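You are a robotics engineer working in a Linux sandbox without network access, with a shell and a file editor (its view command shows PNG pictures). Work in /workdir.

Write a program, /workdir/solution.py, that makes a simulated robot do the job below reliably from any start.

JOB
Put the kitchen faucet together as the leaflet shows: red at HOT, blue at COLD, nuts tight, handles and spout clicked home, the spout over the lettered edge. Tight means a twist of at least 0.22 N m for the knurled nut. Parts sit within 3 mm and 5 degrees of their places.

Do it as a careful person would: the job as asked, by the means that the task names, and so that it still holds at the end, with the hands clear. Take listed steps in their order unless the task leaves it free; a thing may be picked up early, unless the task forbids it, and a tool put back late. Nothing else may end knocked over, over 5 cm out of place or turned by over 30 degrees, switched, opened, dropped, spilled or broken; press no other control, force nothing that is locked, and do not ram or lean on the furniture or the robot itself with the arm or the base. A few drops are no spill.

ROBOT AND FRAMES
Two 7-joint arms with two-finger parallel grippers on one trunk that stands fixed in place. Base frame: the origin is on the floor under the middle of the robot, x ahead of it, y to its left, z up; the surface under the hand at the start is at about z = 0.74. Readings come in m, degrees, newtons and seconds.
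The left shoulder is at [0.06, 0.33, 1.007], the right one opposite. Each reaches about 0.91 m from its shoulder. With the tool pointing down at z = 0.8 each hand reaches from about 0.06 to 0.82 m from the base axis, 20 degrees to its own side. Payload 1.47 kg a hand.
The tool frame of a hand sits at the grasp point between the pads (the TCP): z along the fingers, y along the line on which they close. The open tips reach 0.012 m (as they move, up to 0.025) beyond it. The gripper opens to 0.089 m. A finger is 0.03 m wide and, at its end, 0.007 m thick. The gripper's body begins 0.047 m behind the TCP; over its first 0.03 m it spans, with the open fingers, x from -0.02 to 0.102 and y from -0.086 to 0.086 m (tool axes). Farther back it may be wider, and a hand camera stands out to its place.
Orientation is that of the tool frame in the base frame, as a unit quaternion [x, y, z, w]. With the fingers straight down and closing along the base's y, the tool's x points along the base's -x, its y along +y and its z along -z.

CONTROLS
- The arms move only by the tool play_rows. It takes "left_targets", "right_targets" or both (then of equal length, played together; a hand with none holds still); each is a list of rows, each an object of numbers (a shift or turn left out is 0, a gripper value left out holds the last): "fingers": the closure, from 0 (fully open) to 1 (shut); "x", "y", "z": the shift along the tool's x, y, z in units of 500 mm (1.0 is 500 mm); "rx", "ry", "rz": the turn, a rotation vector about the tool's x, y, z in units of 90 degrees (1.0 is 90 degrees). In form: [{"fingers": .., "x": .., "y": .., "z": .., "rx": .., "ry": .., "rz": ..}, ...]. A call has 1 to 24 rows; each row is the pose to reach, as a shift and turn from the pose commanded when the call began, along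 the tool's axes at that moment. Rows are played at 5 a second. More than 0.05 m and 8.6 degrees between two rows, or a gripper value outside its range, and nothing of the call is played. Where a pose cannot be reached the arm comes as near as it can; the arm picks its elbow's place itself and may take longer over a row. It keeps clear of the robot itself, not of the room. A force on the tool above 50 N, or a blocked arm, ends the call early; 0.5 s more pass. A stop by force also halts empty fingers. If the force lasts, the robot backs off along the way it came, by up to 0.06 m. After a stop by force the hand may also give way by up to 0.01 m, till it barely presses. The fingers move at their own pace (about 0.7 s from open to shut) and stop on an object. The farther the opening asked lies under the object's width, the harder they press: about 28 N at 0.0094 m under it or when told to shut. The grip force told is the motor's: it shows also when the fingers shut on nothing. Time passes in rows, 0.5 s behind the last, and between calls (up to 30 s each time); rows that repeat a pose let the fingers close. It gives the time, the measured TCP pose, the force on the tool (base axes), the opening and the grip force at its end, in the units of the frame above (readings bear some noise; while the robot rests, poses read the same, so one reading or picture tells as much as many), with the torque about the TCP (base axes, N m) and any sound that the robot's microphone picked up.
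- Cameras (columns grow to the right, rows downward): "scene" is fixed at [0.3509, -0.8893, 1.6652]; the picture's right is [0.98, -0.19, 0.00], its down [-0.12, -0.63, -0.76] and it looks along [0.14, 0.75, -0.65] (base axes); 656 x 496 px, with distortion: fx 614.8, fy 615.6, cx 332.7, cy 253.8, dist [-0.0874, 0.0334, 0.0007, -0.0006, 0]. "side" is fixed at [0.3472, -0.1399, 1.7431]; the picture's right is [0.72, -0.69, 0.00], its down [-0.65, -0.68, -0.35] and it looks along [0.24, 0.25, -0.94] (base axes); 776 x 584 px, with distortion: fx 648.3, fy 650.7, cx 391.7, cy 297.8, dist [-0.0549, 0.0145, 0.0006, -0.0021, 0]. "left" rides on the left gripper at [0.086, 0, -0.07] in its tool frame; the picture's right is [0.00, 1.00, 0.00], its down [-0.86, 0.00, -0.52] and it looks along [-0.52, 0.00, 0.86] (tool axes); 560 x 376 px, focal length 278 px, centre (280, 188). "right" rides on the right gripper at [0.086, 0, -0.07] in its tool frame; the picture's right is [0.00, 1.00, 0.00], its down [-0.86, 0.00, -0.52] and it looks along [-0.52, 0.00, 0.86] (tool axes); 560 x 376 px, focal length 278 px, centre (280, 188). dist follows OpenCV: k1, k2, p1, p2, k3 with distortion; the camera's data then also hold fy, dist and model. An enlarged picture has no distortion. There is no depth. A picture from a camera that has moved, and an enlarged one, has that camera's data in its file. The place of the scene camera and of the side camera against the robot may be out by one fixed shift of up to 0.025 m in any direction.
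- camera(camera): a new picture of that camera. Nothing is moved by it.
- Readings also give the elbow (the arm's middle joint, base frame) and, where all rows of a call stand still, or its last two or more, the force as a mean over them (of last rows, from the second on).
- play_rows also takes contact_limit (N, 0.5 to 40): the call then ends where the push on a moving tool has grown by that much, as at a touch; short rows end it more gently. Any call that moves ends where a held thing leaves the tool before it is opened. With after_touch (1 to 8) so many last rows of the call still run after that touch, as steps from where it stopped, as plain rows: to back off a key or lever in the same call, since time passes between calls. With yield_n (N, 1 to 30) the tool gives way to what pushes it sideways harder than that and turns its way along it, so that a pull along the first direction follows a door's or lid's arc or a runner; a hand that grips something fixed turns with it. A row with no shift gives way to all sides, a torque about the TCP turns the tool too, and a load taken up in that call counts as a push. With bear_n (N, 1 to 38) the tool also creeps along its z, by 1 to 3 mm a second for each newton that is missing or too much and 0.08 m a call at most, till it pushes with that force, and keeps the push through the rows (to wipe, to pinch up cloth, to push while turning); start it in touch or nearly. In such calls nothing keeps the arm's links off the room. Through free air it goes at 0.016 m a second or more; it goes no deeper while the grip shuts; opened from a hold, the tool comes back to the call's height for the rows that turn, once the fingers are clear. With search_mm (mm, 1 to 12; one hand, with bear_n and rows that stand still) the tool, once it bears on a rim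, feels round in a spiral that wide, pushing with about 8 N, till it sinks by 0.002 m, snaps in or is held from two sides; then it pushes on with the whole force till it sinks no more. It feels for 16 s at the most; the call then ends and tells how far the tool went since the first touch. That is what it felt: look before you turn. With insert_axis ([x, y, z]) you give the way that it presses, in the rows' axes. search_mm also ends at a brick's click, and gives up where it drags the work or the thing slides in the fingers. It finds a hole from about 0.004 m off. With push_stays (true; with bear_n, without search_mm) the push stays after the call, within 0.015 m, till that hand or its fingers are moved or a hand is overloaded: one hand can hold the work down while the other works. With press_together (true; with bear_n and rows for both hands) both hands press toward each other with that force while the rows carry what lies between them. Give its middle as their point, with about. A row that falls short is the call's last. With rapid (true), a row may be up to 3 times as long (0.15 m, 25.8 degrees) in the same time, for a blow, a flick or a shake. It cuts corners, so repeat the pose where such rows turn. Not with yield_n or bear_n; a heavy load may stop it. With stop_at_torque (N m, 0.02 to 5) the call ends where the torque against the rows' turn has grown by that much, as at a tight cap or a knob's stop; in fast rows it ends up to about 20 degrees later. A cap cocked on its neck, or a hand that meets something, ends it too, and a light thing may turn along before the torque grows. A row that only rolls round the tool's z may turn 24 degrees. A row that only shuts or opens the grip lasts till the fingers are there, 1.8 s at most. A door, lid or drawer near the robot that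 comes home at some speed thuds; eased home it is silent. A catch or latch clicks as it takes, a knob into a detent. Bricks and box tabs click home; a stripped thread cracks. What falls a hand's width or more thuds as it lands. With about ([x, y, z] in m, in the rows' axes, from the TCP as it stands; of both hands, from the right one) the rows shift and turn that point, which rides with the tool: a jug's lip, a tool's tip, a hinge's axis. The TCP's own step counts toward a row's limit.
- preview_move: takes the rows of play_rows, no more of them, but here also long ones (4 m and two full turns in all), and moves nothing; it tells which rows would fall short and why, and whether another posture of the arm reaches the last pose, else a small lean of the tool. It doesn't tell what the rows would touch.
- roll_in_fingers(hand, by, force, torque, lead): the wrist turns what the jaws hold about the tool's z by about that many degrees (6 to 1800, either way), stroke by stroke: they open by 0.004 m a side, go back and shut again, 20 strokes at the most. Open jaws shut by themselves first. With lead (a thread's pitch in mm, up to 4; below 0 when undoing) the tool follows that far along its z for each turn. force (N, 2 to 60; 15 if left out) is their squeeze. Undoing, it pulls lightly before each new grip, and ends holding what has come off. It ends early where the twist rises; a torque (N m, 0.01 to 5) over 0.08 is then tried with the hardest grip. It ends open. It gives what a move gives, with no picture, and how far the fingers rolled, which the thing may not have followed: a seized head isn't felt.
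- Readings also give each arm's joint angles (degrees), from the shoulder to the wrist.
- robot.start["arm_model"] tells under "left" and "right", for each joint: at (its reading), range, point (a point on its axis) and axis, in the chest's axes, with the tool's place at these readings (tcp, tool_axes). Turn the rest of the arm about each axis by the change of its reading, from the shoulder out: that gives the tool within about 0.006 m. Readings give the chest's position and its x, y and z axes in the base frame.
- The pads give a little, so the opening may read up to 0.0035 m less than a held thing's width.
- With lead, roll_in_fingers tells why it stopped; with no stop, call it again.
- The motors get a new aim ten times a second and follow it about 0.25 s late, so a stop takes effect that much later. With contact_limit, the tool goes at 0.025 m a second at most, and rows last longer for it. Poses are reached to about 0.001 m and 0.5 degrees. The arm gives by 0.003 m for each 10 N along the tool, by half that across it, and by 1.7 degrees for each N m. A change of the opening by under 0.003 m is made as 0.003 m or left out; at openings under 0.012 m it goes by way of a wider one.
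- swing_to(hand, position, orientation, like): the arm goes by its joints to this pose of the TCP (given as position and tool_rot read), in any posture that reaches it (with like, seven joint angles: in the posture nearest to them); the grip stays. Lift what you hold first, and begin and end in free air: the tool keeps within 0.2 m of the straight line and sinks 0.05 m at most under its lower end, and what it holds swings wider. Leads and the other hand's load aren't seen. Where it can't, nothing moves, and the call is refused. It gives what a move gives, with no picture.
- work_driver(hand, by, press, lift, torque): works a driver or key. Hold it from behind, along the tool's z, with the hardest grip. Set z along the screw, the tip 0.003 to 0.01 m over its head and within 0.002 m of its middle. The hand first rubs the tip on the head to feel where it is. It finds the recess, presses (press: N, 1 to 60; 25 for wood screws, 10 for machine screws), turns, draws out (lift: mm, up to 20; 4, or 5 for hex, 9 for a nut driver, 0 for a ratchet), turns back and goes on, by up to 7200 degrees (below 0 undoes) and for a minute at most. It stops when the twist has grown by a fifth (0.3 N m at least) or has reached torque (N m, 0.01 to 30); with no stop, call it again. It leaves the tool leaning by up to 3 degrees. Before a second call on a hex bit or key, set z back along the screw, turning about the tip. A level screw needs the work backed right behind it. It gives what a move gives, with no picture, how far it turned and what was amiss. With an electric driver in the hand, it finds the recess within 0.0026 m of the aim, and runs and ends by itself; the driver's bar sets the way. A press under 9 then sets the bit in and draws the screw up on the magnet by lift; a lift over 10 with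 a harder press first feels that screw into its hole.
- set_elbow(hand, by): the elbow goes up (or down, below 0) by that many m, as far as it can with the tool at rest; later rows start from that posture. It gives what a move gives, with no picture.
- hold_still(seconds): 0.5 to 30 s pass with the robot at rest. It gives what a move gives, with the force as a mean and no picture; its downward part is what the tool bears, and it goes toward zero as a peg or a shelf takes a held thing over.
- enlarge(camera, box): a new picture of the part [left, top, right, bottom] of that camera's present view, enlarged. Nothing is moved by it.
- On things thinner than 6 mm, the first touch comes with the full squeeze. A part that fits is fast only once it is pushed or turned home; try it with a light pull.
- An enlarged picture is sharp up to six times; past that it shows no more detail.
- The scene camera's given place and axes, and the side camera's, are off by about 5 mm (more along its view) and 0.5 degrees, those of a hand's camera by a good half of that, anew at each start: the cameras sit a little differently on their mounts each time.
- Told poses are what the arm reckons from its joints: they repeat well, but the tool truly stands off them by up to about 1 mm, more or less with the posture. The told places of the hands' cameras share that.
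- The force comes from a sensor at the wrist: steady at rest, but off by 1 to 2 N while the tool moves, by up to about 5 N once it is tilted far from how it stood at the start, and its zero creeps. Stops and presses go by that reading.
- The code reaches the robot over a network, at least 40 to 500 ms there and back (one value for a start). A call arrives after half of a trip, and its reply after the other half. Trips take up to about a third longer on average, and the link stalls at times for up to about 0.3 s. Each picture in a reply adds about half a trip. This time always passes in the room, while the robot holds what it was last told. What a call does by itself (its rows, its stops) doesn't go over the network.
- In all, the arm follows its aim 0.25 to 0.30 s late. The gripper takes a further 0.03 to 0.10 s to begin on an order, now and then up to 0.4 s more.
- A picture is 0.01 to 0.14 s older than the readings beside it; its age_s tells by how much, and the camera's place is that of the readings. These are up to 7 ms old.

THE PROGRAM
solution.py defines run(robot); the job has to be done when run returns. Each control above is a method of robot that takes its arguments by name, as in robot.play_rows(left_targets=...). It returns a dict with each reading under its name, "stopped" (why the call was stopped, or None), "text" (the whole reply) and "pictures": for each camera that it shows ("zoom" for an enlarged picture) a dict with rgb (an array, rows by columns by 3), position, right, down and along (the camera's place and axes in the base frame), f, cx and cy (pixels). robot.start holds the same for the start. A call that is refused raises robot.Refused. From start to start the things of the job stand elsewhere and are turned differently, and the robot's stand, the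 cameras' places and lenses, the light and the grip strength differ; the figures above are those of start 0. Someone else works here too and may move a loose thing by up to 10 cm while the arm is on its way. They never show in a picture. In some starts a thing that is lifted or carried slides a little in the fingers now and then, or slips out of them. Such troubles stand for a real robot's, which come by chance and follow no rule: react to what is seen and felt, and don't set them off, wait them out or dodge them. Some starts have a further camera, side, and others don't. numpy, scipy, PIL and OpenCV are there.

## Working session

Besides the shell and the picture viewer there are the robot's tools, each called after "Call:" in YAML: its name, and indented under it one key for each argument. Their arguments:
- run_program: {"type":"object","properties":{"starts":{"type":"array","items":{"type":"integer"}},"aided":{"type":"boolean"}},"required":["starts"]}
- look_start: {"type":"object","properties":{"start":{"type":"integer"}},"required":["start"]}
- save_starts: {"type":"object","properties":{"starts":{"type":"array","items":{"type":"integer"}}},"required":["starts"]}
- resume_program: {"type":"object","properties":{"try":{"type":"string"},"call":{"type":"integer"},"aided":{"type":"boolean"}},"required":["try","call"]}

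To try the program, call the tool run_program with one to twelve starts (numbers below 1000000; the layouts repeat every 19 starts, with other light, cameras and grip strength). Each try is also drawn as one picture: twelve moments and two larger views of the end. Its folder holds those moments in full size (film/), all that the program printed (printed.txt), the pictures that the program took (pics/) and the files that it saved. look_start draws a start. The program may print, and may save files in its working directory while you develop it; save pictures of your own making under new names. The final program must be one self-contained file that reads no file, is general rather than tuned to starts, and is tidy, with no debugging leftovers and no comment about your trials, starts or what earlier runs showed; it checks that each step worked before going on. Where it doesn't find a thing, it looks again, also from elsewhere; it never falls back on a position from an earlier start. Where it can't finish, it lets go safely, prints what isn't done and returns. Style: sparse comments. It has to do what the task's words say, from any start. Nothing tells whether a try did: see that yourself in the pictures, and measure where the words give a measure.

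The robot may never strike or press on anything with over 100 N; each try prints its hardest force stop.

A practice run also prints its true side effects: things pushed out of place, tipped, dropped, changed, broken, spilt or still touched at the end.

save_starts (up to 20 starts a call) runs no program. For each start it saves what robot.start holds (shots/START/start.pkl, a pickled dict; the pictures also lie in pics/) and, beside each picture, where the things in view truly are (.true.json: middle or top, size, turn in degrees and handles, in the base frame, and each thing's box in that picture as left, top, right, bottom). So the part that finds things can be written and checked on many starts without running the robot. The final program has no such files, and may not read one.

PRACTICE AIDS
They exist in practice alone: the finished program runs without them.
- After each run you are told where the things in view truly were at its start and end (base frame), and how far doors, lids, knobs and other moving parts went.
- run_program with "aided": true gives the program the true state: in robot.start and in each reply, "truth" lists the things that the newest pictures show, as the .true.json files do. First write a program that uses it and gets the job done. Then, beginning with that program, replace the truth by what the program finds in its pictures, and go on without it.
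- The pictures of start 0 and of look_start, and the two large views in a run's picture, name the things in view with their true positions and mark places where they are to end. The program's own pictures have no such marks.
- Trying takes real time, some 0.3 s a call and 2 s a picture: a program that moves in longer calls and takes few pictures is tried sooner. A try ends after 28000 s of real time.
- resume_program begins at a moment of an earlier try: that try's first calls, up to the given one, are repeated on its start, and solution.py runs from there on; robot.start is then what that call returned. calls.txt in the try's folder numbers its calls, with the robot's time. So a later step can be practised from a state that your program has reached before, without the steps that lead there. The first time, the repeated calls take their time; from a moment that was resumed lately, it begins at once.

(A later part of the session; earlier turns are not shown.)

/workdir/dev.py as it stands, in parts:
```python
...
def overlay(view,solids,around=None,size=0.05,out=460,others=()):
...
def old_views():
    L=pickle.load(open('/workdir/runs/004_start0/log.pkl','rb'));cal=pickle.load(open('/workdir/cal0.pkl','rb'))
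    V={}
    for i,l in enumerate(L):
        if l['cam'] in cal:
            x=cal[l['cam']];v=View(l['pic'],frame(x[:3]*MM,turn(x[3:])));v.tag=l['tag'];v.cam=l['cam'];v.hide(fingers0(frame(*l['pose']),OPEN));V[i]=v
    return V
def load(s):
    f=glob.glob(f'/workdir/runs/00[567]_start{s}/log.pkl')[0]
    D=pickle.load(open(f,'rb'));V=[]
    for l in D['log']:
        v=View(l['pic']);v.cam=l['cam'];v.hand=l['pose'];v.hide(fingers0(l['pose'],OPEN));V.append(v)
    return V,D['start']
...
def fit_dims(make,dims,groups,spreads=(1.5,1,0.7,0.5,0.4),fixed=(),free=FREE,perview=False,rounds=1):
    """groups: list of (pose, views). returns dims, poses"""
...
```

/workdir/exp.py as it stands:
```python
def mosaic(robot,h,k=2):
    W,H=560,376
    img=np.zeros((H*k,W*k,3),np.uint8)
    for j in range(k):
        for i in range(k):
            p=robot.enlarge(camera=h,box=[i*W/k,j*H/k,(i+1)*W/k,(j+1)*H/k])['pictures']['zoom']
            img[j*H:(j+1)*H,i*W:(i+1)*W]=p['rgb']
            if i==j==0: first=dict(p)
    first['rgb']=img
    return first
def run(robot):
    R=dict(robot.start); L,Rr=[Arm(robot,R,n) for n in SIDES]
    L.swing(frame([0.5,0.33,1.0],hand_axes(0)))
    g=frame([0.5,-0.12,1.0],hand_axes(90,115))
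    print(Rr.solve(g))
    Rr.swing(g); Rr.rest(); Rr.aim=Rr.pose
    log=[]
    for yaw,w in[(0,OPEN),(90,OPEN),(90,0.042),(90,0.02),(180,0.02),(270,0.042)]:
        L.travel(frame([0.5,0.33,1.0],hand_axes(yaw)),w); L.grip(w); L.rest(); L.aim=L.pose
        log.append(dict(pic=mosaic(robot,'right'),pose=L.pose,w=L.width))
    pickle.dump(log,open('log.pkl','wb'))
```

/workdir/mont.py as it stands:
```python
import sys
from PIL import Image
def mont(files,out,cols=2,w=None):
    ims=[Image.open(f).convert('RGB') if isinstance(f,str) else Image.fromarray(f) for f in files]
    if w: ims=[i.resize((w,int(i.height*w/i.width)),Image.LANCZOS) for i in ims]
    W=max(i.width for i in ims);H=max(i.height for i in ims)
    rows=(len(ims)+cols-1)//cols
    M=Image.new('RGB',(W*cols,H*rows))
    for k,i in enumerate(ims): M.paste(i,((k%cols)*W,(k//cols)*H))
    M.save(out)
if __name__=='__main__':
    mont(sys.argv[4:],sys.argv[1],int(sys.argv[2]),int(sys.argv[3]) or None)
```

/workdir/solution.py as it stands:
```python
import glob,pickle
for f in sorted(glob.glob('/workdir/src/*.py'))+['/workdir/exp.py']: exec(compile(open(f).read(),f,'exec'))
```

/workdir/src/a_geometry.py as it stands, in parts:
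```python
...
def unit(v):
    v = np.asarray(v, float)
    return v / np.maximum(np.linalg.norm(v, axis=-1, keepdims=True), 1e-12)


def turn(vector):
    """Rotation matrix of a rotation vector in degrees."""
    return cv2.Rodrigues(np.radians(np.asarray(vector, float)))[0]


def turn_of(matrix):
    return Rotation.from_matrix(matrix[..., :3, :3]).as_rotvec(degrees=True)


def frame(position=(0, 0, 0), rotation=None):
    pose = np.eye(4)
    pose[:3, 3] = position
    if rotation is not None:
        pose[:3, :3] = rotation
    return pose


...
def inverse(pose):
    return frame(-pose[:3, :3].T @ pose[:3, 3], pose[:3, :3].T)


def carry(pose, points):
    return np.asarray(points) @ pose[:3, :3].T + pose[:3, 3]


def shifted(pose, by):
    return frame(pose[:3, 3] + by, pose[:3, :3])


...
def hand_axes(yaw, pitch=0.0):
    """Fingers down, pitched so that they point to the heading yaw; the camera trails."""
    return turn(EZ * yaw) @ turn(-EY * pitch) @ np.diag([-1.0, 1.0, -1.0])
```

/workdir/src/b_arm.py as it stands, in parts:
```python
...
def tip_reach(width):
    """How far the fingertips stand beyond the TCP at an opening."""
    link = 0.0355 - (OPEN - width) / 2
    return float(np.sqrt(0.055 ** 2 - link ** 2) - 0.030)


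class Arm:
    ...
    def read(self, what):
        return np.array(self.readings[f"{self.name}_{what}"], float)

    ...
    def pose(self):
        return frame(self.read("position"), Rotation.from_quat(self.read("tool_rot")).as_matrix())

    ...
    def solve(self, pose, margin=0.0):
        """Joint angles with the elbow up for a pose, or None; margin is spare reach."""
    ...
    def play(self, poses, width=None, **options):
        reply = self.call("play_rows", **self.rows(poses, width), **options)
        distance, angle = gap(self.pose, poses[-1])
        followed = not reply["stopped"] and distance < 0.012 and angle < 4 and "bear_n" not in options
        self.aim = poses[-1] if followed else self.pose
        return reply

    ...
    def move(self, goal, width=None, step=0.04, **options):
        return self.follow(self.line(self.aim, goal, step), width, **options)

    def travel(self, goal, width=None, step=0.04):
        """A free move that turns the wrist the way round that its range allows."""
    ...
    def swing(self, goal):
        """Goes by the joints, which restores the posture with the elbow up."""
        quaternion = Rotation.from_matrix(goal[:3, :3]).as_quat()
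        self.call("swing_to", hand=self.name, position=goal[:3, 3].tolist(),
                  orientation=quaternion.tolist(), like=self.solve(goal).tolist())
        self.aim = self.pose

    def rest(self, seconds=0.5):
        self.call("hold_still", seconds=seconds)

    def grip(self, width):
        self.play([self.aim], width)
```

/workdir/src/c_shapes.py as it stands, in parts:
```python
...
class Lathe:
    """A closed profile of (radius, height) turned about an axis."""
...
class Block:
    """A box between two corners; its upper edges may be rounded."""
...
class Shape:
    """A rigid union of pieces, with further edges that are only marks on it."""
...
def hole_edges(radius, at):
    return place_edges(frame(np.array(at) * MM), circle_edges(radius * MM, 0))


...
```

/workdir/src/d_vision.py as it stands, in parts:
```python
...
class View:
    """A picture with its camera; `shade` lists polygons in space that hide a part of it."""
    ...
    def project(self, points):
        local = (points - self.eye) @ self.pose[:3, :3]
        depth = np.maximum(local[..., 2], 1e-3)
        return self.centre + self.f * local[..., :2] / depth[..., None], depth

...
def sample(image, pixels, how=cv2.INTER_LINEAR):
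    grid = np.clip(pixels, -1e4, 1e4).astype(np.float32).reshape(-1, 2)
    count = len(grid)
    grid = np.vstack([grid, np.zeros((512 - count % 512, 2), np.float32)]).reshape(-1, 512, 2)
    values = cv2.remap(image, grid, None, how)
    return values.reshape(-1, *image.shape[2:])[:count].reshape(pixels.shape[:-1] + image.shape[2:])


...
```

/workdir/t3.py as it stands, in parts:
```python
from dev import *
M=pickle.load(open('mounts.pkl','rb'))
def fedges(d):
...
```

```bash
cd /workdir && sed -i 's/\[0.5,0.33,1.0\]/[0.5,0.23,1.0]/g; s/\[0.5,-0.12,1.0\]/[0.5,-0.22,1.0]/' exp.py && cat > t5.py <<'E'
from dev import *
st=pickle.load(open('shots/0/start.pkl','rb'))
L,R=[Arm(None,st,n) for n in SIDES]
print(L.limits.T,R.limits.T)
print(L.solve(frame([0.5,0.23,1.0],hand_axes(0))))
for p in (60,90,100,115):
    print(p,R.solve(frame([0.5,-0.22,1.0],hand_axes(90,p))))
E
python t5.py
```

```text
[[-175. -116. -175.   -3. -175.  -95. -175.]
 [ 175.  118.  175.  181.  175.  178.  175.]] [[-175. -116. -175.   -3. -175.  -95. -175.]
 [ 175.  118.  175.  181.  175.  178.  175.]]
[  12.8232   -4.6813    0.      116.6783   -0.0025   68.0013 -167.1778]
60 [-12.1078   2.1151   0.     123.3262  58.8009  81.8388  53.5834]
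90 [-19.2174  17.0259   0.     122.9227  75.0564 102.2266  38.4418]
100 [-19.9439  23.0624   0.     122.2097  79.1638 109.5159  34.6212]
115 [-19.402   32.5624   0.     120.508   84.8497 120.8723  29.8488]
```

Call:
run_program:
  starts: [0]
  aided: true

```text
start 0: the program crashed; ended at 3 s after 2 calls; force stops 0; side effects: none; picture: runs/009_start0/film.png
truly, at the start (base frame, m): deck plate middle [0.537, 0.049, 0.748], turned -94.0 degrees; hot cartridge middle [0.535, 0.218, 0.768], turned -162.0 degrees; cold cartridge middle [0.782, 0.248, 0.768], turned -164.0 degrees; spout collar middle [0.415, 0.086, 0.752], turned 124.0 degrees; knurled nut middle [0.481, 0.282, 0.75], turned -178.0 degrees; red capped handle middle [0.448, -0.128, 0.757], turned -95.0 degrees; knurled nut middle [0.439, 0.205, 0.75], turned -66.0 degrees; blue capped handle middle [0.506, -0.202, 0.757], turned 180.0 degrees; faucet spout middle [0.579, -0.085, 0.779], turned 58.0 degrees
truly, at the end (base frame, m): deck plate middle [0.537, 0.049, 0.748], turned -94.0 degrees; hot cartridge middle [0.535, 0.218, 0.768], turned -162.0 degrees; cold cartridge middle [0.782, 0.248, 0.768], turned -164.0 degrees; spout collar middle [0.415, 0.086, 0.752], turned 124.0 degrees; knurled nut middle [0.481, 0.282, 0.75], turned -178.0 degrees; red capped handle middle [0.448, -0.128, 0.757], turned -95.0 degrees; knurled nut middle [0.439, 0.205, 0.75], turned -66.0 degrees; blue capped handle middle [0.506, -0.202, 0.757], turned 180.0 degrees; faucet spout middle [0.579, -0.085, 0.779], turned 58.0 degrees
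[-19.40204922  32.56236143   0.         120.50804319  84.84967407
 120.87233511  29.84882609]
Traceback (most recent call last):
  File "/workdir/exp.py", line 16, in run
    Rr.swing(g); Rr.rest(); Rr.aim=Rr.pose
    ~~~~~~~~^^^
  File "/workdir/src/b_arm.py", line 133, in swing
    self.call("swing_to", hand=self.name, position=goal[:3, 3].tolist(),
    ~~~~~~~~~^^^^^^^^^^^^^^^^^^^^^^^^^^^^^^^^^^^^^^^^^^^^^^^^^^^^^^^^^^^
  File "/workdir/src/b_arm.py", line 76, in call
    reply = getattr(self.robot, control)(**arguments)
Refused: it found no way there; nothing moved
```

```bash
cd /workdir && sed -i 's/Rr.swing(g); /Rr.travel(frame([0.45,-0.25,1.1],hand_axes(90,20))); Rr.travel(g); /' exp.py
```

```text
(no output)
```

Call:
run_program:
  starts: [0]
  aided: true

```text
start 0: the program ran to its end; ended at 60 s after 47 calls; force stops 0; side effects: none; picture: runs/010_start0/film.png
truly, at the start (base frame, m): deck plate middle [0.537, 0.049, 0.748], turned -94.0 degrees; hot cartridge middle [0.535, 0.218, 0.768], turned -162.0 degrees; cold cartridge middle [0.782, 0.248, 0.768], turned -164.0 degrees; spout collar middle [0.415, 0.086, 0.752], turned 124.0 degrees; knurled nut middle [0.481, 0.282, 0.75], turned -178.0 degrees; red capped handle middle [0.448, -0.128, 0.757], turned -95.0 degrees; knurled nut middle [0.439, 0.205, 0.75], turned -66.0 degrees; blue capped handle middle [0.506, -0.202, 0.757], turned 180.0 degrees; faucet spout middle [0.579, -0.085, 0.779], turned 58.0 degrees
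truly, at the end (base frame, m): deck plate middle [0.537, 0.049, 0.748], turned -94.0 degrees; hot cartridge middle [0.535, 0.218, 0.768], turned -162.0 degrees; cold cartridge middle [0.782, 0.248, 0.768], turned -164.0 degrees; spout collar middle [0.415, 0.086, 0.752], turned 124.0 degrees; knurled nut middle [0.481, 0.282, 0.75], turned -178.0 degrees; red capped handle middle [0.448, -0.128, 0.757], turned -95.0 degrees; knurled nut middle [0.439, 0.205, 0.75], turned -66.0 degrees; blue capped handle middle [0.506, -0.202, 0.757], turned 180.0 degrees; faucet spout middle [0.579, -0.085, 0.779], turned 58.0 degrees; folded blue t-shirt middle [0.612, -0.45, 0.769], turned -89.0 degrees; folded blue t-shirt middle [0.607, -0.448, 0.749], turned -91.0 degrees; faucet leaflet middle [0.875, -0.029, 0.873], turned -80.0 degrees
[-19.40204922  32.56236143   0.         120.50804319  84.84967407
 120.87233511  29.84882609]
```

```bash
cd /workdir && cat > t5.py <<'E'
from dev import *
L=pickle.load(open('runs/010_start0/log.pkl','rb'));M=pickle.load(open('mounts.pkl','rb'))
ims=[]
for k,ax,off in[(0,0,0),(1,1,0),(2,1,0),(3,1,0),(4,0,0),(5,1,0)]:
    l=L[k];v=View(l['pic'],M[0,'right'])
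    # ortho-rectify on the tool plane through the axis
    u=np.arange(-110,130,0.5);z=np.arange(-260,40,0.5)
    P=np.zeros((len(z),len(u),3));P[...,ax]=u[None];P[...,2]=z[:,None]
    im=sample(v.rgb,v.project(carry(l['pose'],P*MM))[0])
    im=(255*(im/255.)**0.55).astype(np.uint8).copy()
    for a in range(-100,130,20):
        x=int((a+110)*2);im[:,x]=im[:,x]*0.7+np.array([0,70,0]);cv2.putText(im,str(a),(x-12,12),0,0.35,(255,255,0))
    for a in range(-240,40,20):
        y=int((a+260)*2);im[y]=im[y]*0.7+np.array([0,70,0]);cv2.putText(im,str(a),(0,y),0,0.35,(255,255,0))
    print(l['w'],carry(inverse(l['pose']),v.eye))
    ims.append(im)
mont(ims,'v/a.png',3)
E
python t5.py
```

```text
0.0887 [-0.0013 -0.4721  0.1114]
0.0887 [ 0.4725 -0.0039  0.1098]
0.0417 [ 0.4726 -0.0006  0.1098]
0.0196 [ 0.4728 -0.0004  0.1116]
0.0196 [0.0046 0.4716 0.1123]
0.0417 [-0.4727  0.0015  0.1106]
```

View /workdir/v/a.png

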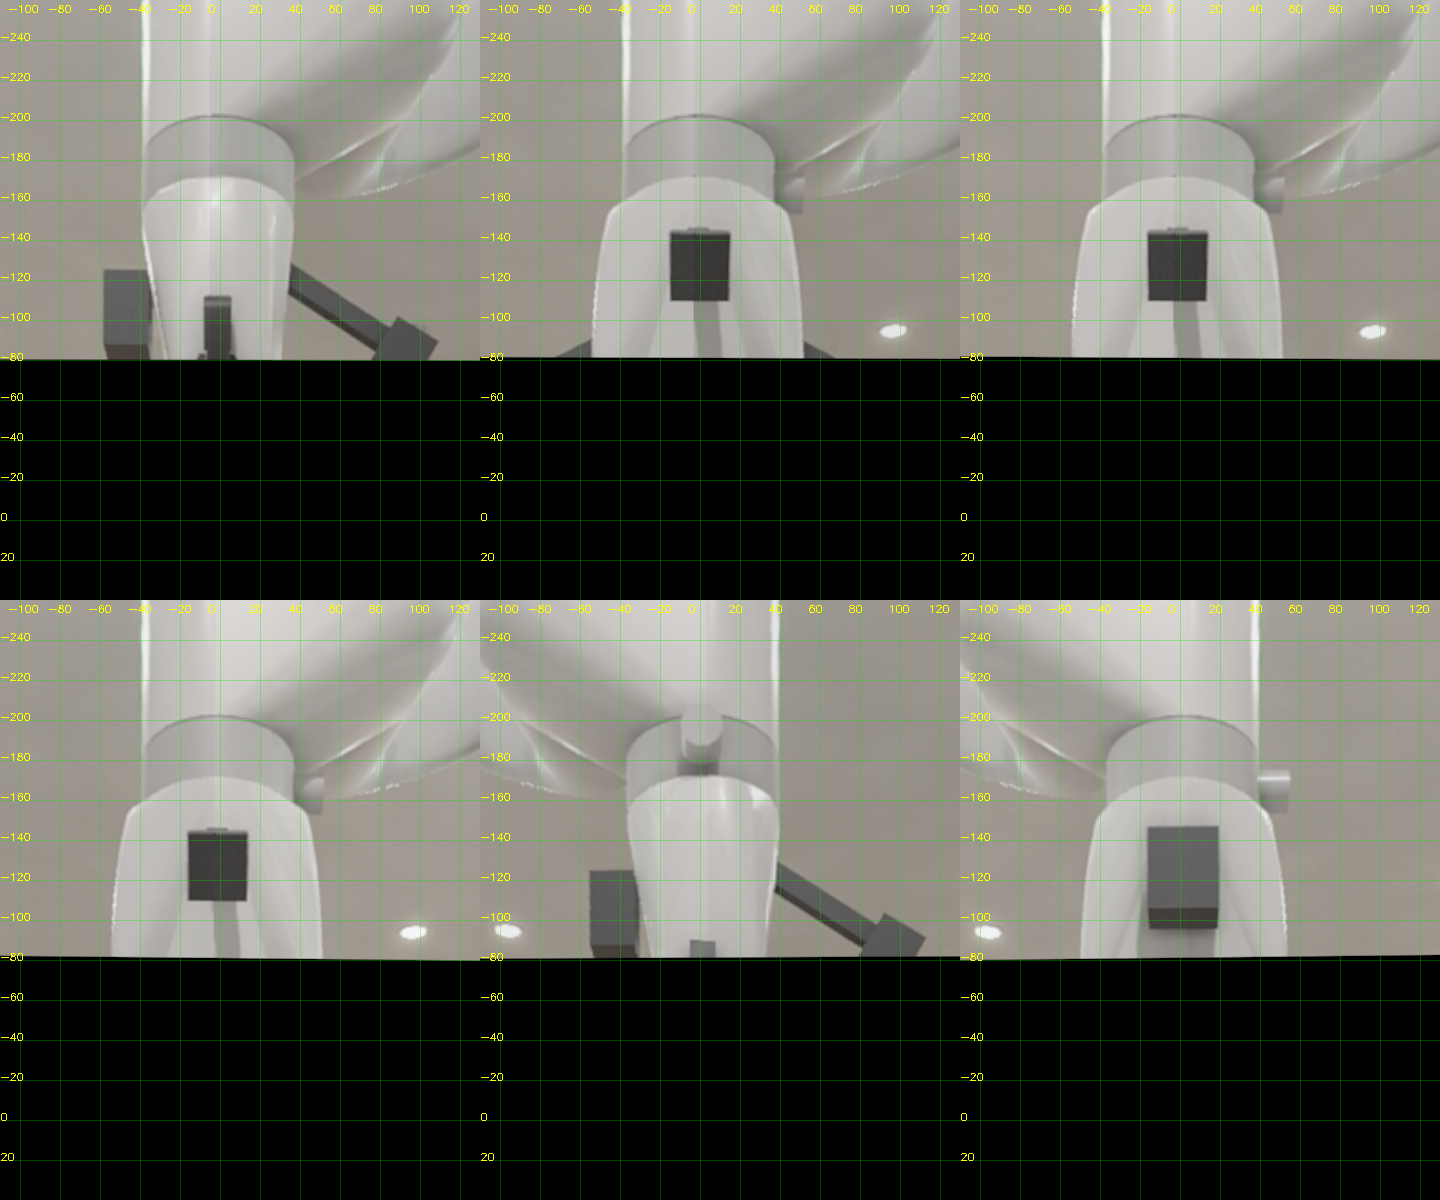

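```bash
cd /workdir && sed -i 's/g=frame(\[0.5,-0.22,1.0\],hand_axes(90,115))/g=frame([0.5,-0.1,1.09],hand_axes(90,59))/' exp.py && sed -i 's/010_start0/011_start0/; s/z=np.arange(-260,40,0.5)/z=np.arange(-180,40,0.5)/; s/(a+260)/(a+180)/; s/range(-240,40,20)/range(-160,40,20)/' t5.py
```

```text
(no output)
```

Call:
run_program:
  starts: [0]
  aided: true

```text
start 0: the program ran to its end; ended at 58 s after 47 calls; force stops 0; side effects: none; picture: runs/011_start0/film.png
truly, at the start (base frame, m): deck plate middle [0.537, 0.049, 0.748], turned -94.0 degrees; hot cartridge middle [0.535, 0.218, 0.768], turned -162.0 degrees; cold cartridge middle [0.782, 0.248, 0.768], turned -164.0 degrees; spout collar middle [0.415, 0.086, 0.752], turned 124.0 degrees; knurled nut middle [0.481, 0.282, 0.75], turned -178.0 degrees; red capped handle middle [0.448, -0.128, 0.757], turned -95.0 degrees; knurled nut middle [0.439, 0.205, 0.75], turned -66.0 degrees; blue capped handle middle [0.506, -0.202, 0.757], turned 180.0 degrees; faucet spout middle [0.579, -0.085, 0.779], turned 58.0 degrees
truly, at the end (base frame, m): deck plate middle [0.537, 0.049, 0.748], turned -94.0 degrees; hot cartridge middle [0.535, 0.218, 0.768], turned -162.0 degrees; cold cartridge middle [0.782, 0.248, 0.768], turned -164.0 degrees; spout collar middle [0.415, 0.086, 0.752], turned 124.0 degrees; knurled nut middle [0.481, 0.282, 0.75], turned -178.0 degrees; red capped handle middle [0.448, -0.128, 0.757], turned -95.0 degrees; knurled nut middle [0.439, 0.205, 0.75], turned -66.0 degrees; blue capped handle middle [0.506, -0.202, 0.757], turned 180.0 degrees; faucet spout middle [0.579, -0.085, 0.779], turned 58.0 degrees
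[  4.7822298   -5.51533598   0.         119.11470234  62.56282217
  74.23500351  71.59668441]
```

```bash
cd /workdir && python t5.py
```

```text
0.0887 [-0.0007 -0.4344 -0.0438]
0.0887 [ 0.4334 -0.0044 -0.0465]
0.0417 [ 0.434  -0.0001 -0.0471]
0.0196 [ 0.4333 -0.005  -0.0468]
0.0196 [ 0.0007  0.4335 -0.0485]
0.0417 [-0.4342  0.003  -0.0464]
```

View /workdir/v/a.png

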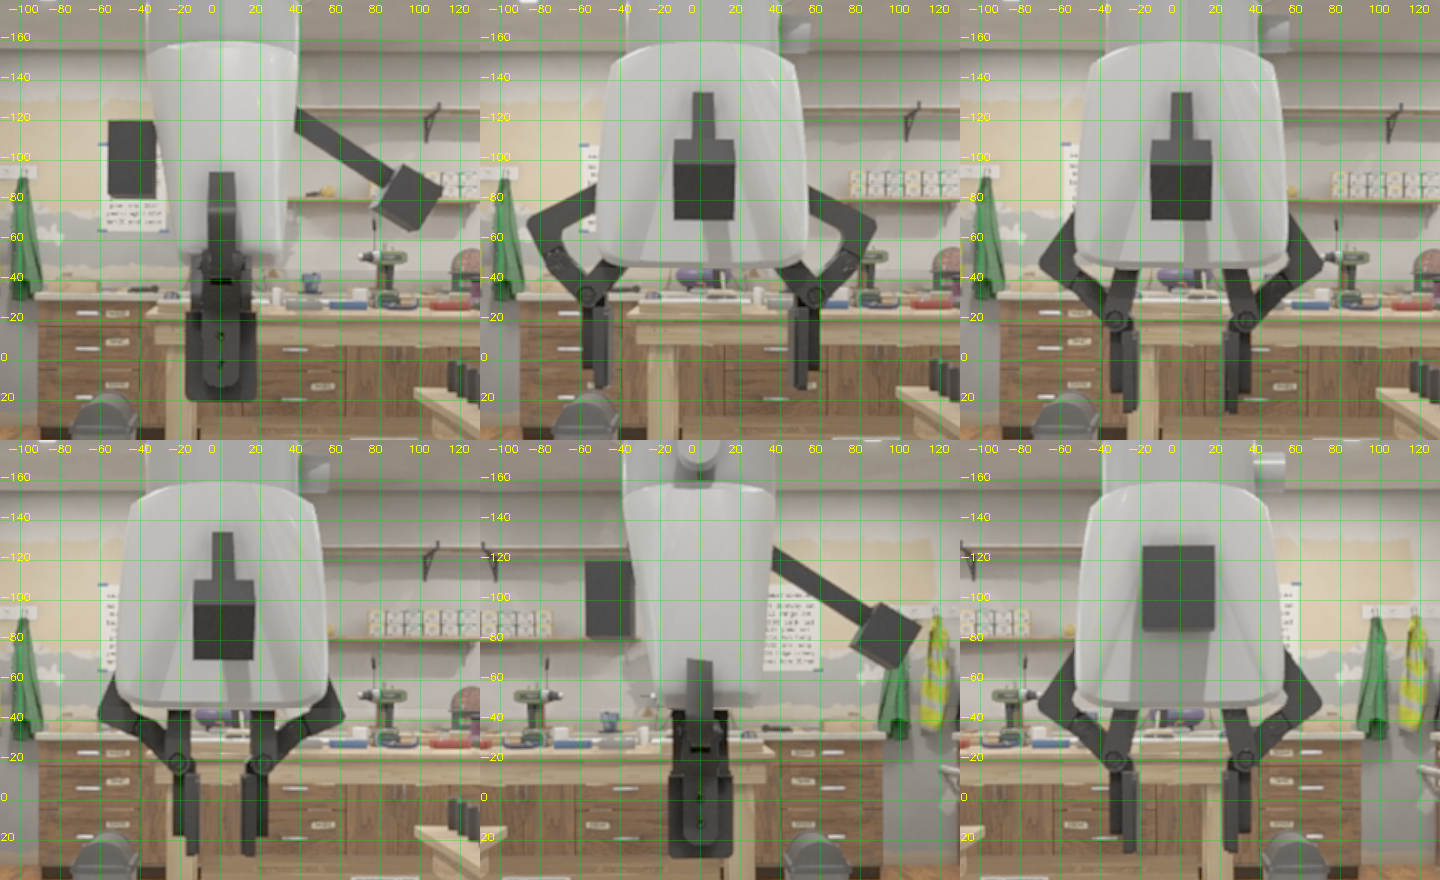

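```bash
cd /workdir && cat > t6.py <<'E'
from dev import *
V=old_views()
big=[0,11,19,26,32,39,46,52,58,66,73,82,89,97,104]
vs=[V[i] for i in big]
for v in V.values(): v.pose=shifted(v.pose,[0,0,0.0015]); v.eye=v.pose[:3,3]
def make(sx0,sx1,sy,st,sb,bx,by,bt,pr,pt,r1,r2,br,span,lx0,lx1,ly0,ly1):
    post=[(br,bt),(pr,bt),(pr,pt-1.3),(r1,pt),(r2,pt),(br,pt-1.2)]
    lab=[[(lx0,s*ly0,st),(lx1,s*ly0,st),(lx1,s*ly1,st),(lx0,s*ly1,st)] for s in(1,-1)]
    return Shape([Block((sx0,-sy,sb),(sx1,sy,st),1),Block((-bx,-by,st),(bx,by,bt),1.5)]+[Lathe(post,(0,y,0)) for y in(span,0,-span)],map(outline,lab))
d=dict(sx0=-64.4,sx1=54.6,sy=159.1,st=49,sb=21,bx=17.65,by=117.3,bt=59.8,pr=15.1,pt=89.4,r1=13.8,r2=11.8,br=10.5,span=101.6,lx0=-58.6,lx1=-34.7,ly0=74.8,ly1=128.7)
S=make(**d)
P=frame([0.649,0.030,0.74])
P,s,n=fit(S,P,vs,FREE,(2,1.2,0.7,0.5));print(P,s,n)
S,(P,)=fit_dims(make,d,[(P,vs+[v for v in V.values() if v.tag=='post'])],spreads=(1,0.7,0.5,0.4),fixed=('st',),free=LEVEL)
print(P,turn_of(P))
for nm,sh,p in[('cart',CARTRIDGE,(0.535,0.218)),('cart',CARTRIDGE,(0.782,0.248)),('nut',NUT,(0.481,0.282)),('nut',NUT,(0.439,0.205)),('collar',COLLAR,(0.415,0.086))]:
    Q,s,n=fit(sh,frame([*p,0.74]),vs,(0,1,2));print(nm,(Q[:3,3]-[*p,0.74])/MM,s)
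def mk(x0,x1,y0,y1,h,r,hx,hy): return Shape([Block((x0,y0,0),(x1,y1,h),0.8)],[hole_edges(r,(hx,hy,h))])
H=frame([0.70,-0.193,0.74])
ims=[overlay(V[i],[(mk(-24,24,-24,24,25,10.5,0,0),H)],H[:3,3],0.06,400) for i in(19,32,39,46)]
ims+=[overlay(V[i],[(S,P)],[0.66,0.23,0.76],0.1,400) for i in(73,82,89,104)]
mont(ims,'v/a.png',4)
E
python t6.py
```

```text
[[ 0.9999  0.0003  0.0138  0.6485]
 [-0.0003  1.     -0.0034  0.0307]
 [-0.0138  0.0034  0.9999  0.7403]
 [ 0.      0.      0.      1.    ]] 0.42885630509229256 11093
{'sx0': -64.53, 'sx1': 53.95, 'sy': 159.67, 'st': 49.0, 'sb': 21.18, 'bx': 17.36, 'by': 118.06, 'bt': 58.86, 'pr': 15.08, 'pt': 88.87, 'r1': 12.83, 'r2': 12.83, 'br': 11.52, 'span': 101.65, 'lx0': -58.85, 'lx1': -35.06, 'ly0': 75.76, 'ly1': 129.26} 0.433 17269
[[ 0.9999  0.0006  0.0138  0.6487]
 [-0.0005  1.     -0.0034  0.0302]
 [-0.0138  0.0034  0.9999  0.7408]
 [ 0.      0.      0.      1.    ]] [ 0.1958  0.7921 -0.0319]
cart [ 0.3567 -0.1928  0.7806] 0.3676466487161603
cart [-1.0413 -0.6892  0.6175] 0.38294916349884567
nut [ 0.9919 -0.4018  0.8555] 0.4177911672186223
nut [ 0.6899 -0.1354  0.6469] 0.3412544561150428
collar [0.8242 0.347  0.2347] 0.39542690220284915
```

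View /workdir/v/a.png

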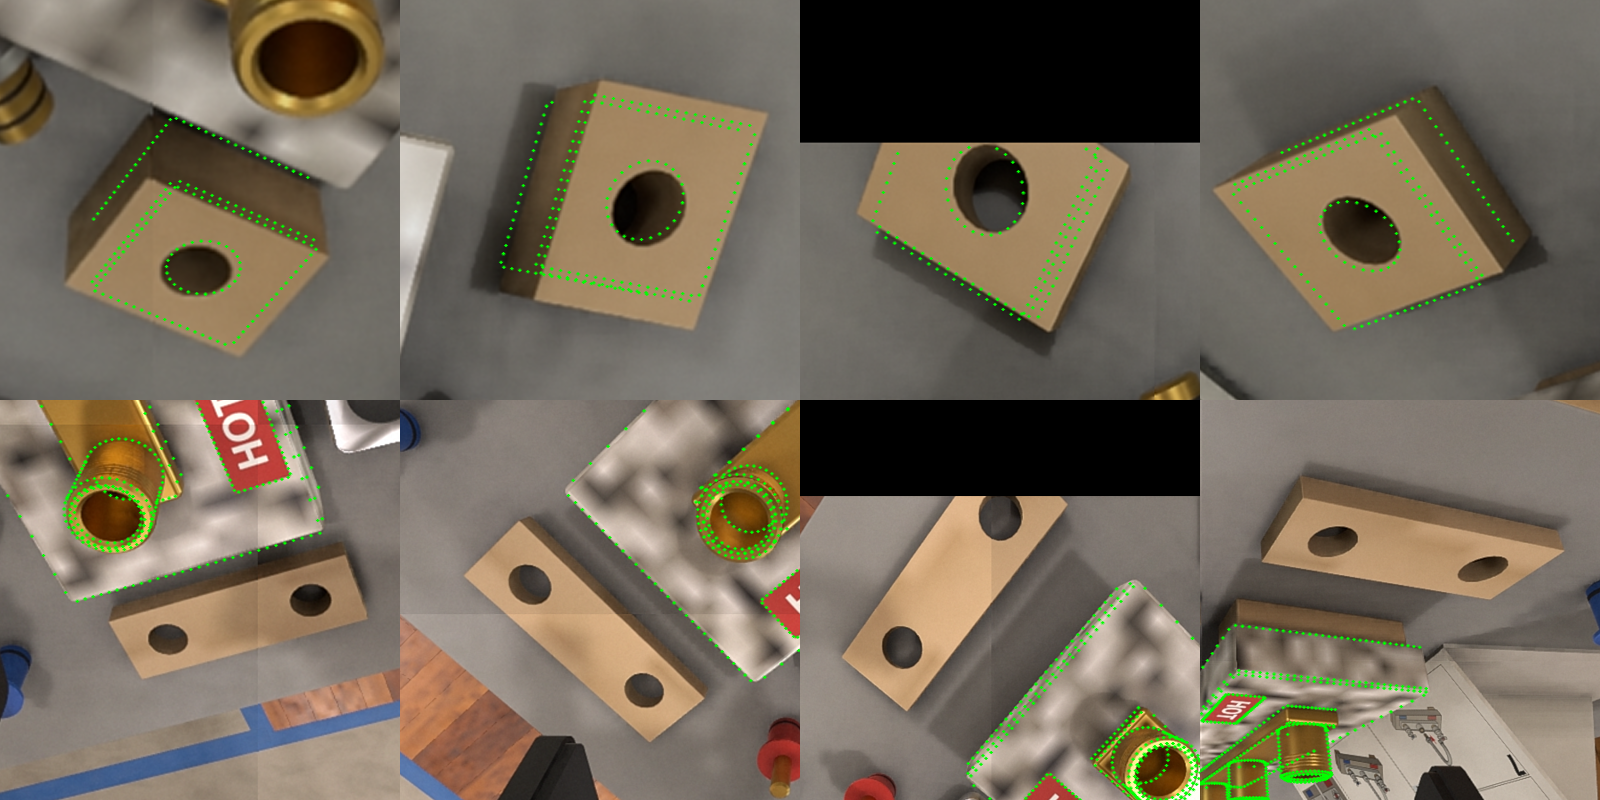

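```bash
cd /workdir && cat > t6.py <<'E'
from dev import *
V=old_views()
big=[0,11,19,26,32,39,46,52,58,66,73,82,89,97,104]
vs=[V[i] for i in big]
for v in V.values(): v.pose=shifted(v.pose,[0,0,0.001]); v.eye=v.pose[:3,3]
def make(sx0,sx1,sy,st,sb,bx,by,bt,pr,pt,br,span,lx0,lx1,ly0,ly1):
    post=[(br,bt),(pr,bt),(pr,pt-1.3),(pr-1.3,pt),(br+1.2,pt),(br,pt-1.2)]
    lab=[[(lx0,s*ly0,st),(lx1,s*ly0,st),(lx1,s*ly1,st),(lx0,s*ly1,st)] for s in(1,-1)]
    return Shape([Block((sx0,-sy,sb),(sx1,sy,st),1),Block((-bx,-by,st),(bx,by,bt),1.5)]+[Lathe(post,(0,y,0)) for y in(span,0,-span)],map(outline,lab))
d=dict(sx0=-64.4,sx1=54.6,sy=159.1,st=50,sb=21,bx=17.65,by=117.3,bt=60,pr=15.1,pt=90,br=10.5,span=101.6,lx0=-58.6,lx1=-34.7,ly0=74.8,ly1=128.7)
P=frame([0.6493,0.030,0.74])
S,(P,)=fit_dims(make,d,[(P,vs+[v for v in V.values() if v.tag=='post'])],spreads=(1,0.7,0.5,0.4),fixed=('st',),free=LEVEL)
print(P,turn_of(P))
def mk(x,y,h,r): return Shape([Block((-x,-y,0),(x,y,h),0)],[hole_edges(r,(0,0,h))])
H=frame([0.70,-0.194,0.74]);o=[(S,P)]
d=dict(x=30,y=25,h=30,r=10.3)
H=fit(mk(**d),H,vs,LEVEL,(3,2,1),o)[0]
SH,(H,)=fit_dims(mk,d,[(H,[V[i] for i in(0,11,19,26,32,39,46,52)])],free=LEVEL);print(H,turn_of(H))
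def mr(x,y,h,r,s): return Shape([Block((-x,-y,0),(x,y,h),0)],[hole_edges(r,(k*s,0,h)) for k in(1,-1)])
d=dict(x=62,y=20,h=12,r=10.3,s=38)
K=frame([0.635,0.235,0.74]);best=max((fit(mr(**d),shifted(K,[dx,dy,0]),vs[8:],(0,1,5),(5,3,2,1)) for dx in(-0.01,0,0.01,0.02) for dy in(-0.01,0,0.01)),key=lambda r:r[1]);K=best[0]
SK,(K,)=fit_dims(mr,d,[(K,vs[8:])],spreads=(3,2,1,0.7,0.5),free=LEVEL);print(K,turn_of(K))
ims=[overlay(V[i],[(SH,H)],H[:3,3],0.06,300) for i in(19,32,39,46)]
ims+=[overlay(V[i],[(SK,K)],[0.64,0.23,0.76],0.1,300) for i in(73,82,89,104)]
mont(ims,'v/a.png',4)
E
python t6.py
```

```text
{'sx0': -64.53, 'sx1': 53.39, 'sy': 159.6, 'st': 50.0, 'sb': 22.06, 'bx': 17.42, 'by': 117.9, 'bt': 60.06, 'pr': 14.98, 'pt': 89.33, 'br': 10.58, 'span': 102.48, 'lx0': -58.7, 'lx1': -34.95, 'ly0': 75.68, 'ly1': 129.26} 0.445 16942
[[ 1.      0.002   0.      0.6493]
 [-0.002   1.      0.      0.0301]
 [ 0.      0.      1.      0.7398]
 [ 0.      0.      0.      1.    ]] [ 0.      0.     -0.1166]
{'x': 29.63, 'y': 23.68, 'h': 25.2, 'r': 10.04} 0.755 886
[[ 1.      0.0017  0.      0.698 ]
 [-0.0017  1.      0.     -0.1943]
 [ 0.      0.      1.      0.7403]
 [ 0.      0.      0.      1.    ]] [ 0.      0.     -0.0957]
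{'x': 64.39, 'y': 21.77, 'h': 0.04, 'r': 10.58, 's': 39.62} 0.934 1627
[[ 1.     -0.0003  0.      0.649 ]
 [ 0.0003  1.      0.      0.2547]
 [ 0.      0.      1.      0.7523]
 [ 0.      0.      0.      1.    ]] [0.     0.     0.0191]
```

View /workdir/v/a.png

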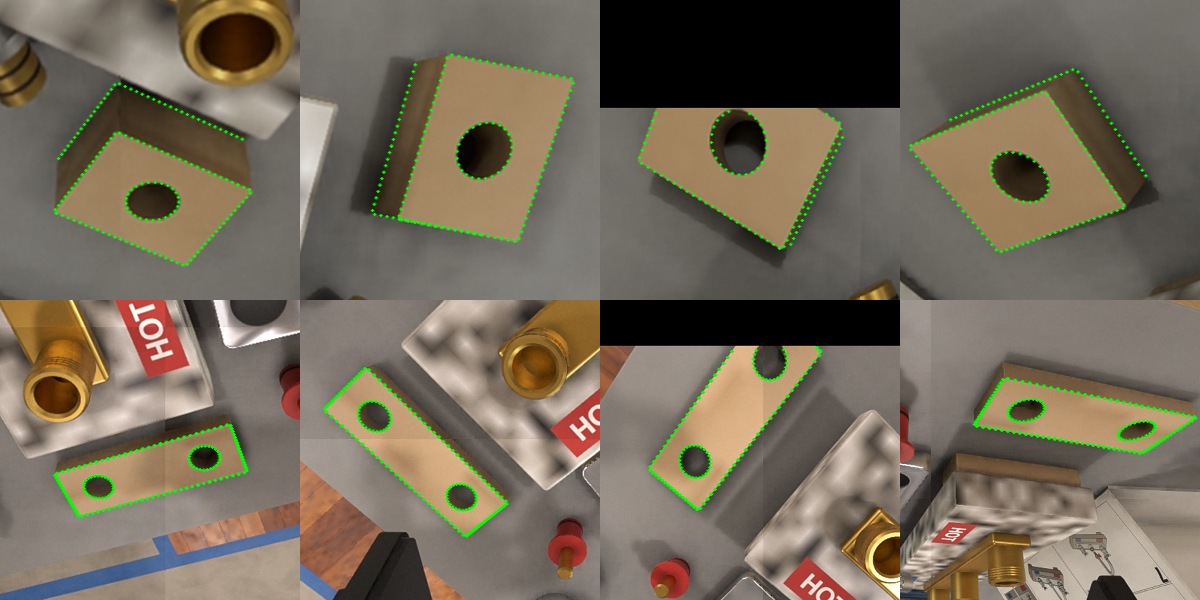

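```bash
cd /workdir && cat > xlib.py <<'E'
np.set_printoptions(precision=4,suppress=True,linewidth=160)
import re,json
LOG=[]
def zoom(a,tag,box=(140,110,420,298)):
    p=a.robot.enlarge(camera=a.name,box=list(box))['pictures']['zoom']
    LOG.append(dict(tag=tag,cam=a.name,pic=p,pose=a.pose,w=a.width));pickle.dump(LOG,open('log.pkl','wb'))
def mosaic(robot,h,k=2):
    W,H=560,376
    img=np.zeros((H*k,W*k,3),np.uint8)
    for j in range(k):
        for i in range(k):
            p=robot.enlarge(camera=h,box=[i*W/k,j*H/k,(i+1)*W/k,(j+1)*H/k])['pictures']['zoom']
            img[j*H:(j+1)*H,i*W:(i+1)*W]=p['rgb']
            if i==j==0: first=dict(p)
    first['rgb']=img
    return first
def show(a,tag,r=None):
    R=a.readings
    extra={k:v for k,v in (r or {}).items() if not re.match('left_|right_|chest|clock|text|pictures|truth|arm_model',k) and v is not None}
    print(tag,'t',R['clock'],'p',a.pose[:3,3],'F',a.read('force'),'T',a.read('torque'),'w',a.width,'g',a.read('grip_force'),extra)
def truth(robot,cam='scene'):
    r=robot.camera(camera=cam)
    return r['truth']
def setup(robot):
    R=dict(pickle.load(open('/workdir/shots/0/start.pkl','rb')));R.update(robot.start)
    R.update(robot.hold_still(seconds=0.5))
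    return [Arm(robot,R,n) for n in SIDES]
def settle(a): a.rest()
def tool(z,x): 
    z=unit(z);x=unit(x-z*(z@x));return np.stack([x,np.cross(z,x),z],1)
def up(p,d): return shifted(p,[0,0,d])
def back(p,d): return p@frame([0,0,-d])
def pick(a,g,w0,tag,h=0.08):
    a.travel(back(g,h),w0);a.rest();zoom(a,tag+' pre',(0,0,560,376))
    r=a.move(back(g,0.03));r=a.move(g,contact_limit=6);a.rest();show(a,tag+' down',r)
    a.grip(0);a.rest();show(a,tag+' grip')
def press(a,n,rows=5,**k):
    ax=a.aim[:3,:3].T@-EZ
    r=a.play([a.aim]*rows,bear_n=n,**({'insert_axis':ax.tolist()} if 'search_mm' in k else {}),**k);show(a,f'press {n} {k}',r);return r
B=frame([0.649,0.030,0.74])
E
sed -i "s#\['/workdir/exp.py'\]#['/workdir/xlib.py','/workdir/exp.py']#" solution.py
cat > exp.py <<'E'
def run(robot):
    L,R=setup(robot)
    L.swing(frame([0.35,0.42,1.05],hand_axes(40)))
    P=pickle.load(open('/workdir/spout0.pkl','rb'))
    zs=P[:3,2];down=unit(-EZ+zs*zs[2]);ap=np.cos(np.radians(30))*down-np.sin(np.radians(30))*zs
    A=tool(ap,zs);g=frame(carry(P,[0,0,0.095])-ap*0.016+[0,0,0.001],A)
    print(R.solve(g))
    pick(R,g,0.04,'spout')
    H=inverse(g)@P
    r=R.move(up(g,0.10));R.rest();show(R,'lifted',r);zoom(R,'spout held',(0,0,560,376))
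    goal=frame([0.698,-0.1943,0.74],turn(EZ*85))@inverse(H)
    print(R.solve(up(goal,0.1)))
    R.travel(shifted(goal,[-0.08,0,0.14]));R.travel(up(goal,0.045));R.rest();show(R,'over');zoom(R,'over holder',(0,0,560,376));zoom(R,'over holder',(140,0,420,188))
    print([t for t in truth(robot,'side') if 'spout' in t['name']])
E
```

```text
(no output)
```

Call:
run_program:
  starts: [0]
  aided: true

```text
start 0: the program ran to its end; ended at 30 s after 19 calls; force stops 0; side effects: fc spout is still touched; picture: runs/012_start0/film.png
truly, at the start (base frame, m): deck plate middle [0.537, 0.049, 0.748], turned -94.0 degrees; hot cartridge middle [0.535, 0.218, 0.768], turned -162.0 degrees; cold cartridge middle [0.782, 0.248, 0.768], turned -164.0 degrees; spout collar middle [0.415, 0.086, 0.752], turned 124.0 degrees; knurled nut middle [0.481, 0.282, 0.75], turned -178.0 degrees; red capped handle middle [0.448, -0.128, 0.757], turned -95.0 degrees; knurled nut middle [0.439, 0.205, 0.75], turned -66.0 degrees; blue capped handle middle [0.506, -0.202, 0.757], turned 180.0 degrees; faucet spout middle [0.579, -0.085, 0.779], turned 58.0 degrees
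truly, at the end (base frame, m): deck plate middle [0.537, 0.049, 0.748], turned -94.0 degrees; hot cartridge middle [0.535, 0.218, 0.768], turned -162.0 degrees; cold cartridge middle [0.782, 0.248, 0.768], turned -164.0 degrees; spout collar middle [0.415, 0.086, 0.752], turned 124.0 degrees; knurled nut middle [0.481, 0.282, 0.75], turned -178.0 degrees; red capped handle middle [0.448, -0.128, 0.757], turned -95.0 degrees; knurled nut middle [0.439, 0.205, 0.75], turned -66.0 degrees; blue capped handle middle [0.506, -0.202, 0.757], turned 180.0 degrees; faucet spout middle [0.69, -0.239, 0.878], turned -5.0 degrees; faucet leaflet middle [0.875, -0.029, 0.873], turned -80.0 degrees; folded blue t-shirt middle [0.612, -0.45, 0.769], turned -89.0 degrees; folded blue t-shirt middle [0.607, -0.448, 0.749], turned -91.0 degrees
[ 30.1414  25.9461   0.     121.064  -56.5838  32.9198 -65.8289]
spout down t 13.6 p [ 0.5476 -0.1139  0.7734] F [0.1 0.  0. ] T [0. 0. 0.] w 0.0396 g 0.0 {"right joints allow a turn about the tool's z of": [320.0, -110.0]}
spout grip t 16.4 p [ 0.5472 -0.115   0.7731] F [-0.2 -0.4  0.2] T [ 0.05 -0.04  0.  ] w 0.018 g 27.9 {}
lifted t 19.3 p [ 0.5465 -0.1143  0.8726] F [ 0.3 -0.1 -2.3] T [-0.08  0.01  0.  ] w 0.018 g 28.1 {"right joints allow a turn about the tool's z of": [330.0, -90.0]}
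[  5.9563  21.167    0.     129.2364 -19.8119 -31.4023  11.1407]
over t 28.1 p [ 0.6841 -0.1986  0.8875] F [-0.1 -0.8 -2. ] T [0.12 0.03 0.12] w 0.018 g 28.1 {}
[{'name': 'spout collar', 'centre': [0.415, 0.086, 0.752], 'size': [0.041, 0.041, 0.024], 'yaw': 124.0, 'tilt': 0, 'foot_top_z': [0.74, 0.763]}, {'name': 'faucet spout', 'centre': [0.69, -0.239, 0.878], 'size': [0.039, 0.13, 0.195], 'yaw': -5.0, 'tilt': 2, 'foot_top_z': [0.779, 0.977]}]
```

```bash
cd /workdir && cat > sl.py <<'E'
import sys,pickle,glob
from mont import mont
d=sorted(glob.glob('runs/*'))[-1] if sys.argv[1]=='-' else glob.glob(f'runs/{sys.argv[1]}*')[0]
L=pickle.load(open(d+'/log.pkl','rb'))
idx=list(map(int,sys.argv[2:])) or range(len(L))
print(d,[(i,L[i]['tag']) for i in idx])
mont([L[i]['pic']['rgb'] for i in idx],'v/a.png',2 if len(idx)<5 else 3,None if len(idx)<5 else 480)
E
python sl.py -
```

```text
runs/012_start0 [(0, 'spout pre'), (1, 'spout held'), (2, 'over holder'), (3, 'over holder')]
```

View /workdir/v/a.png

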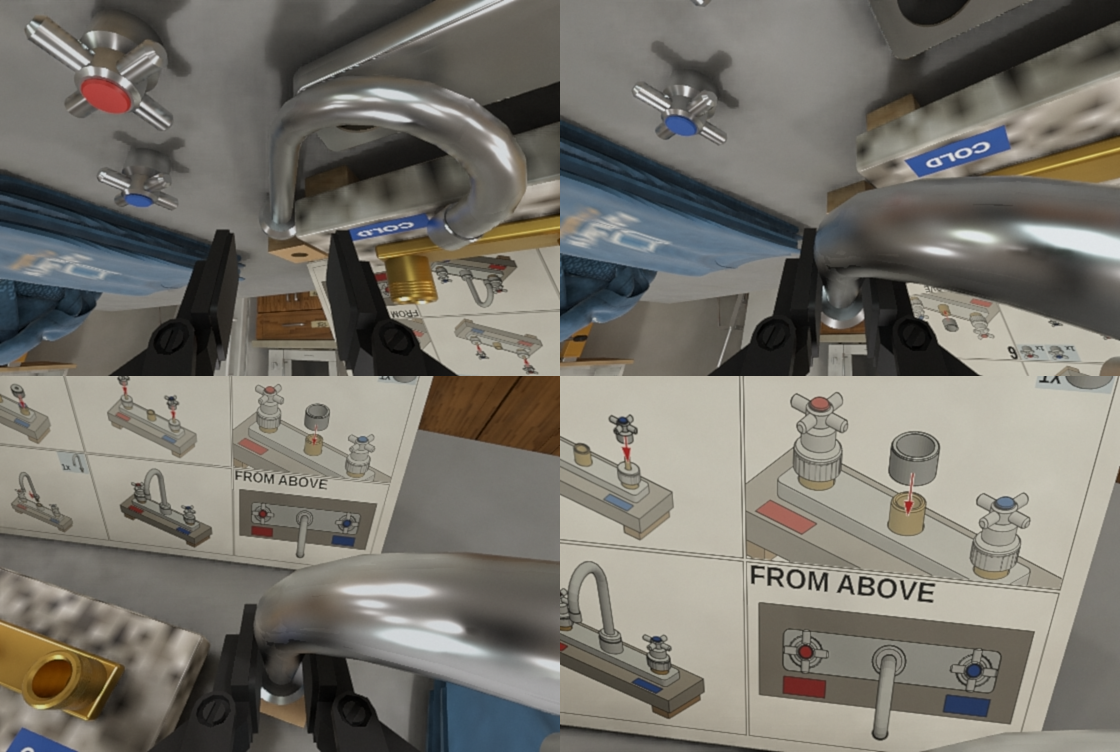

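```bash
cd /workdir && cat > exp.py <<'E'
def T(robot,key): 
    t={json.dumps(t) for c in('side','scene') for t in truth(robot,c) if key in t['name']}
    print(*t,sep='\n')
def run(robot):
    L,R=setup(robot)
    r=R.move(up(R.aim,-0.03),contact_limit=4);R.rest();show(R,'touch',r)
    r=press(R,10,search_mm=8);print(r['text'][-400:])
    r=press(R,10,10);T(robot,'faucet spout')
    R.grip(0.04);R.move(back(R.aim,0.08));R.rest();T(robot,'faucet spout')
    R.move(shifted(R.aim,[-0.2,-0.15,0.2]))
    # plate
    yaw=-4+90
    c=np.array([0.537,0.049,0.74]);u=turn(EZ*-4)@EY
    g=frame(c+u*0.0+[0,0,0.003+tip_reach(0.054)],hand_axes(yaw))
    pick(L,g,0.075,'plate')
    H=inverse(g)@frame(c,turn(EZ*-4))
    L.move(up(g,0.11));L.rest();show(L,'lift');T(robot,'plate')
    goal=up(B,0.05)@inverse(H)
    L.travel(up(goal,0.055));L.rest();zoom(L,'plate over',(0,0,560,376));T(robot,'plate')
    r=L.move(up(goal,-0.004),contact_limit=5);L.rest();show(L,'plate down',r);T(robot,'plate');zoom(L,'plate down',(0,0,560,376))
E
```

```text
(no output)
```

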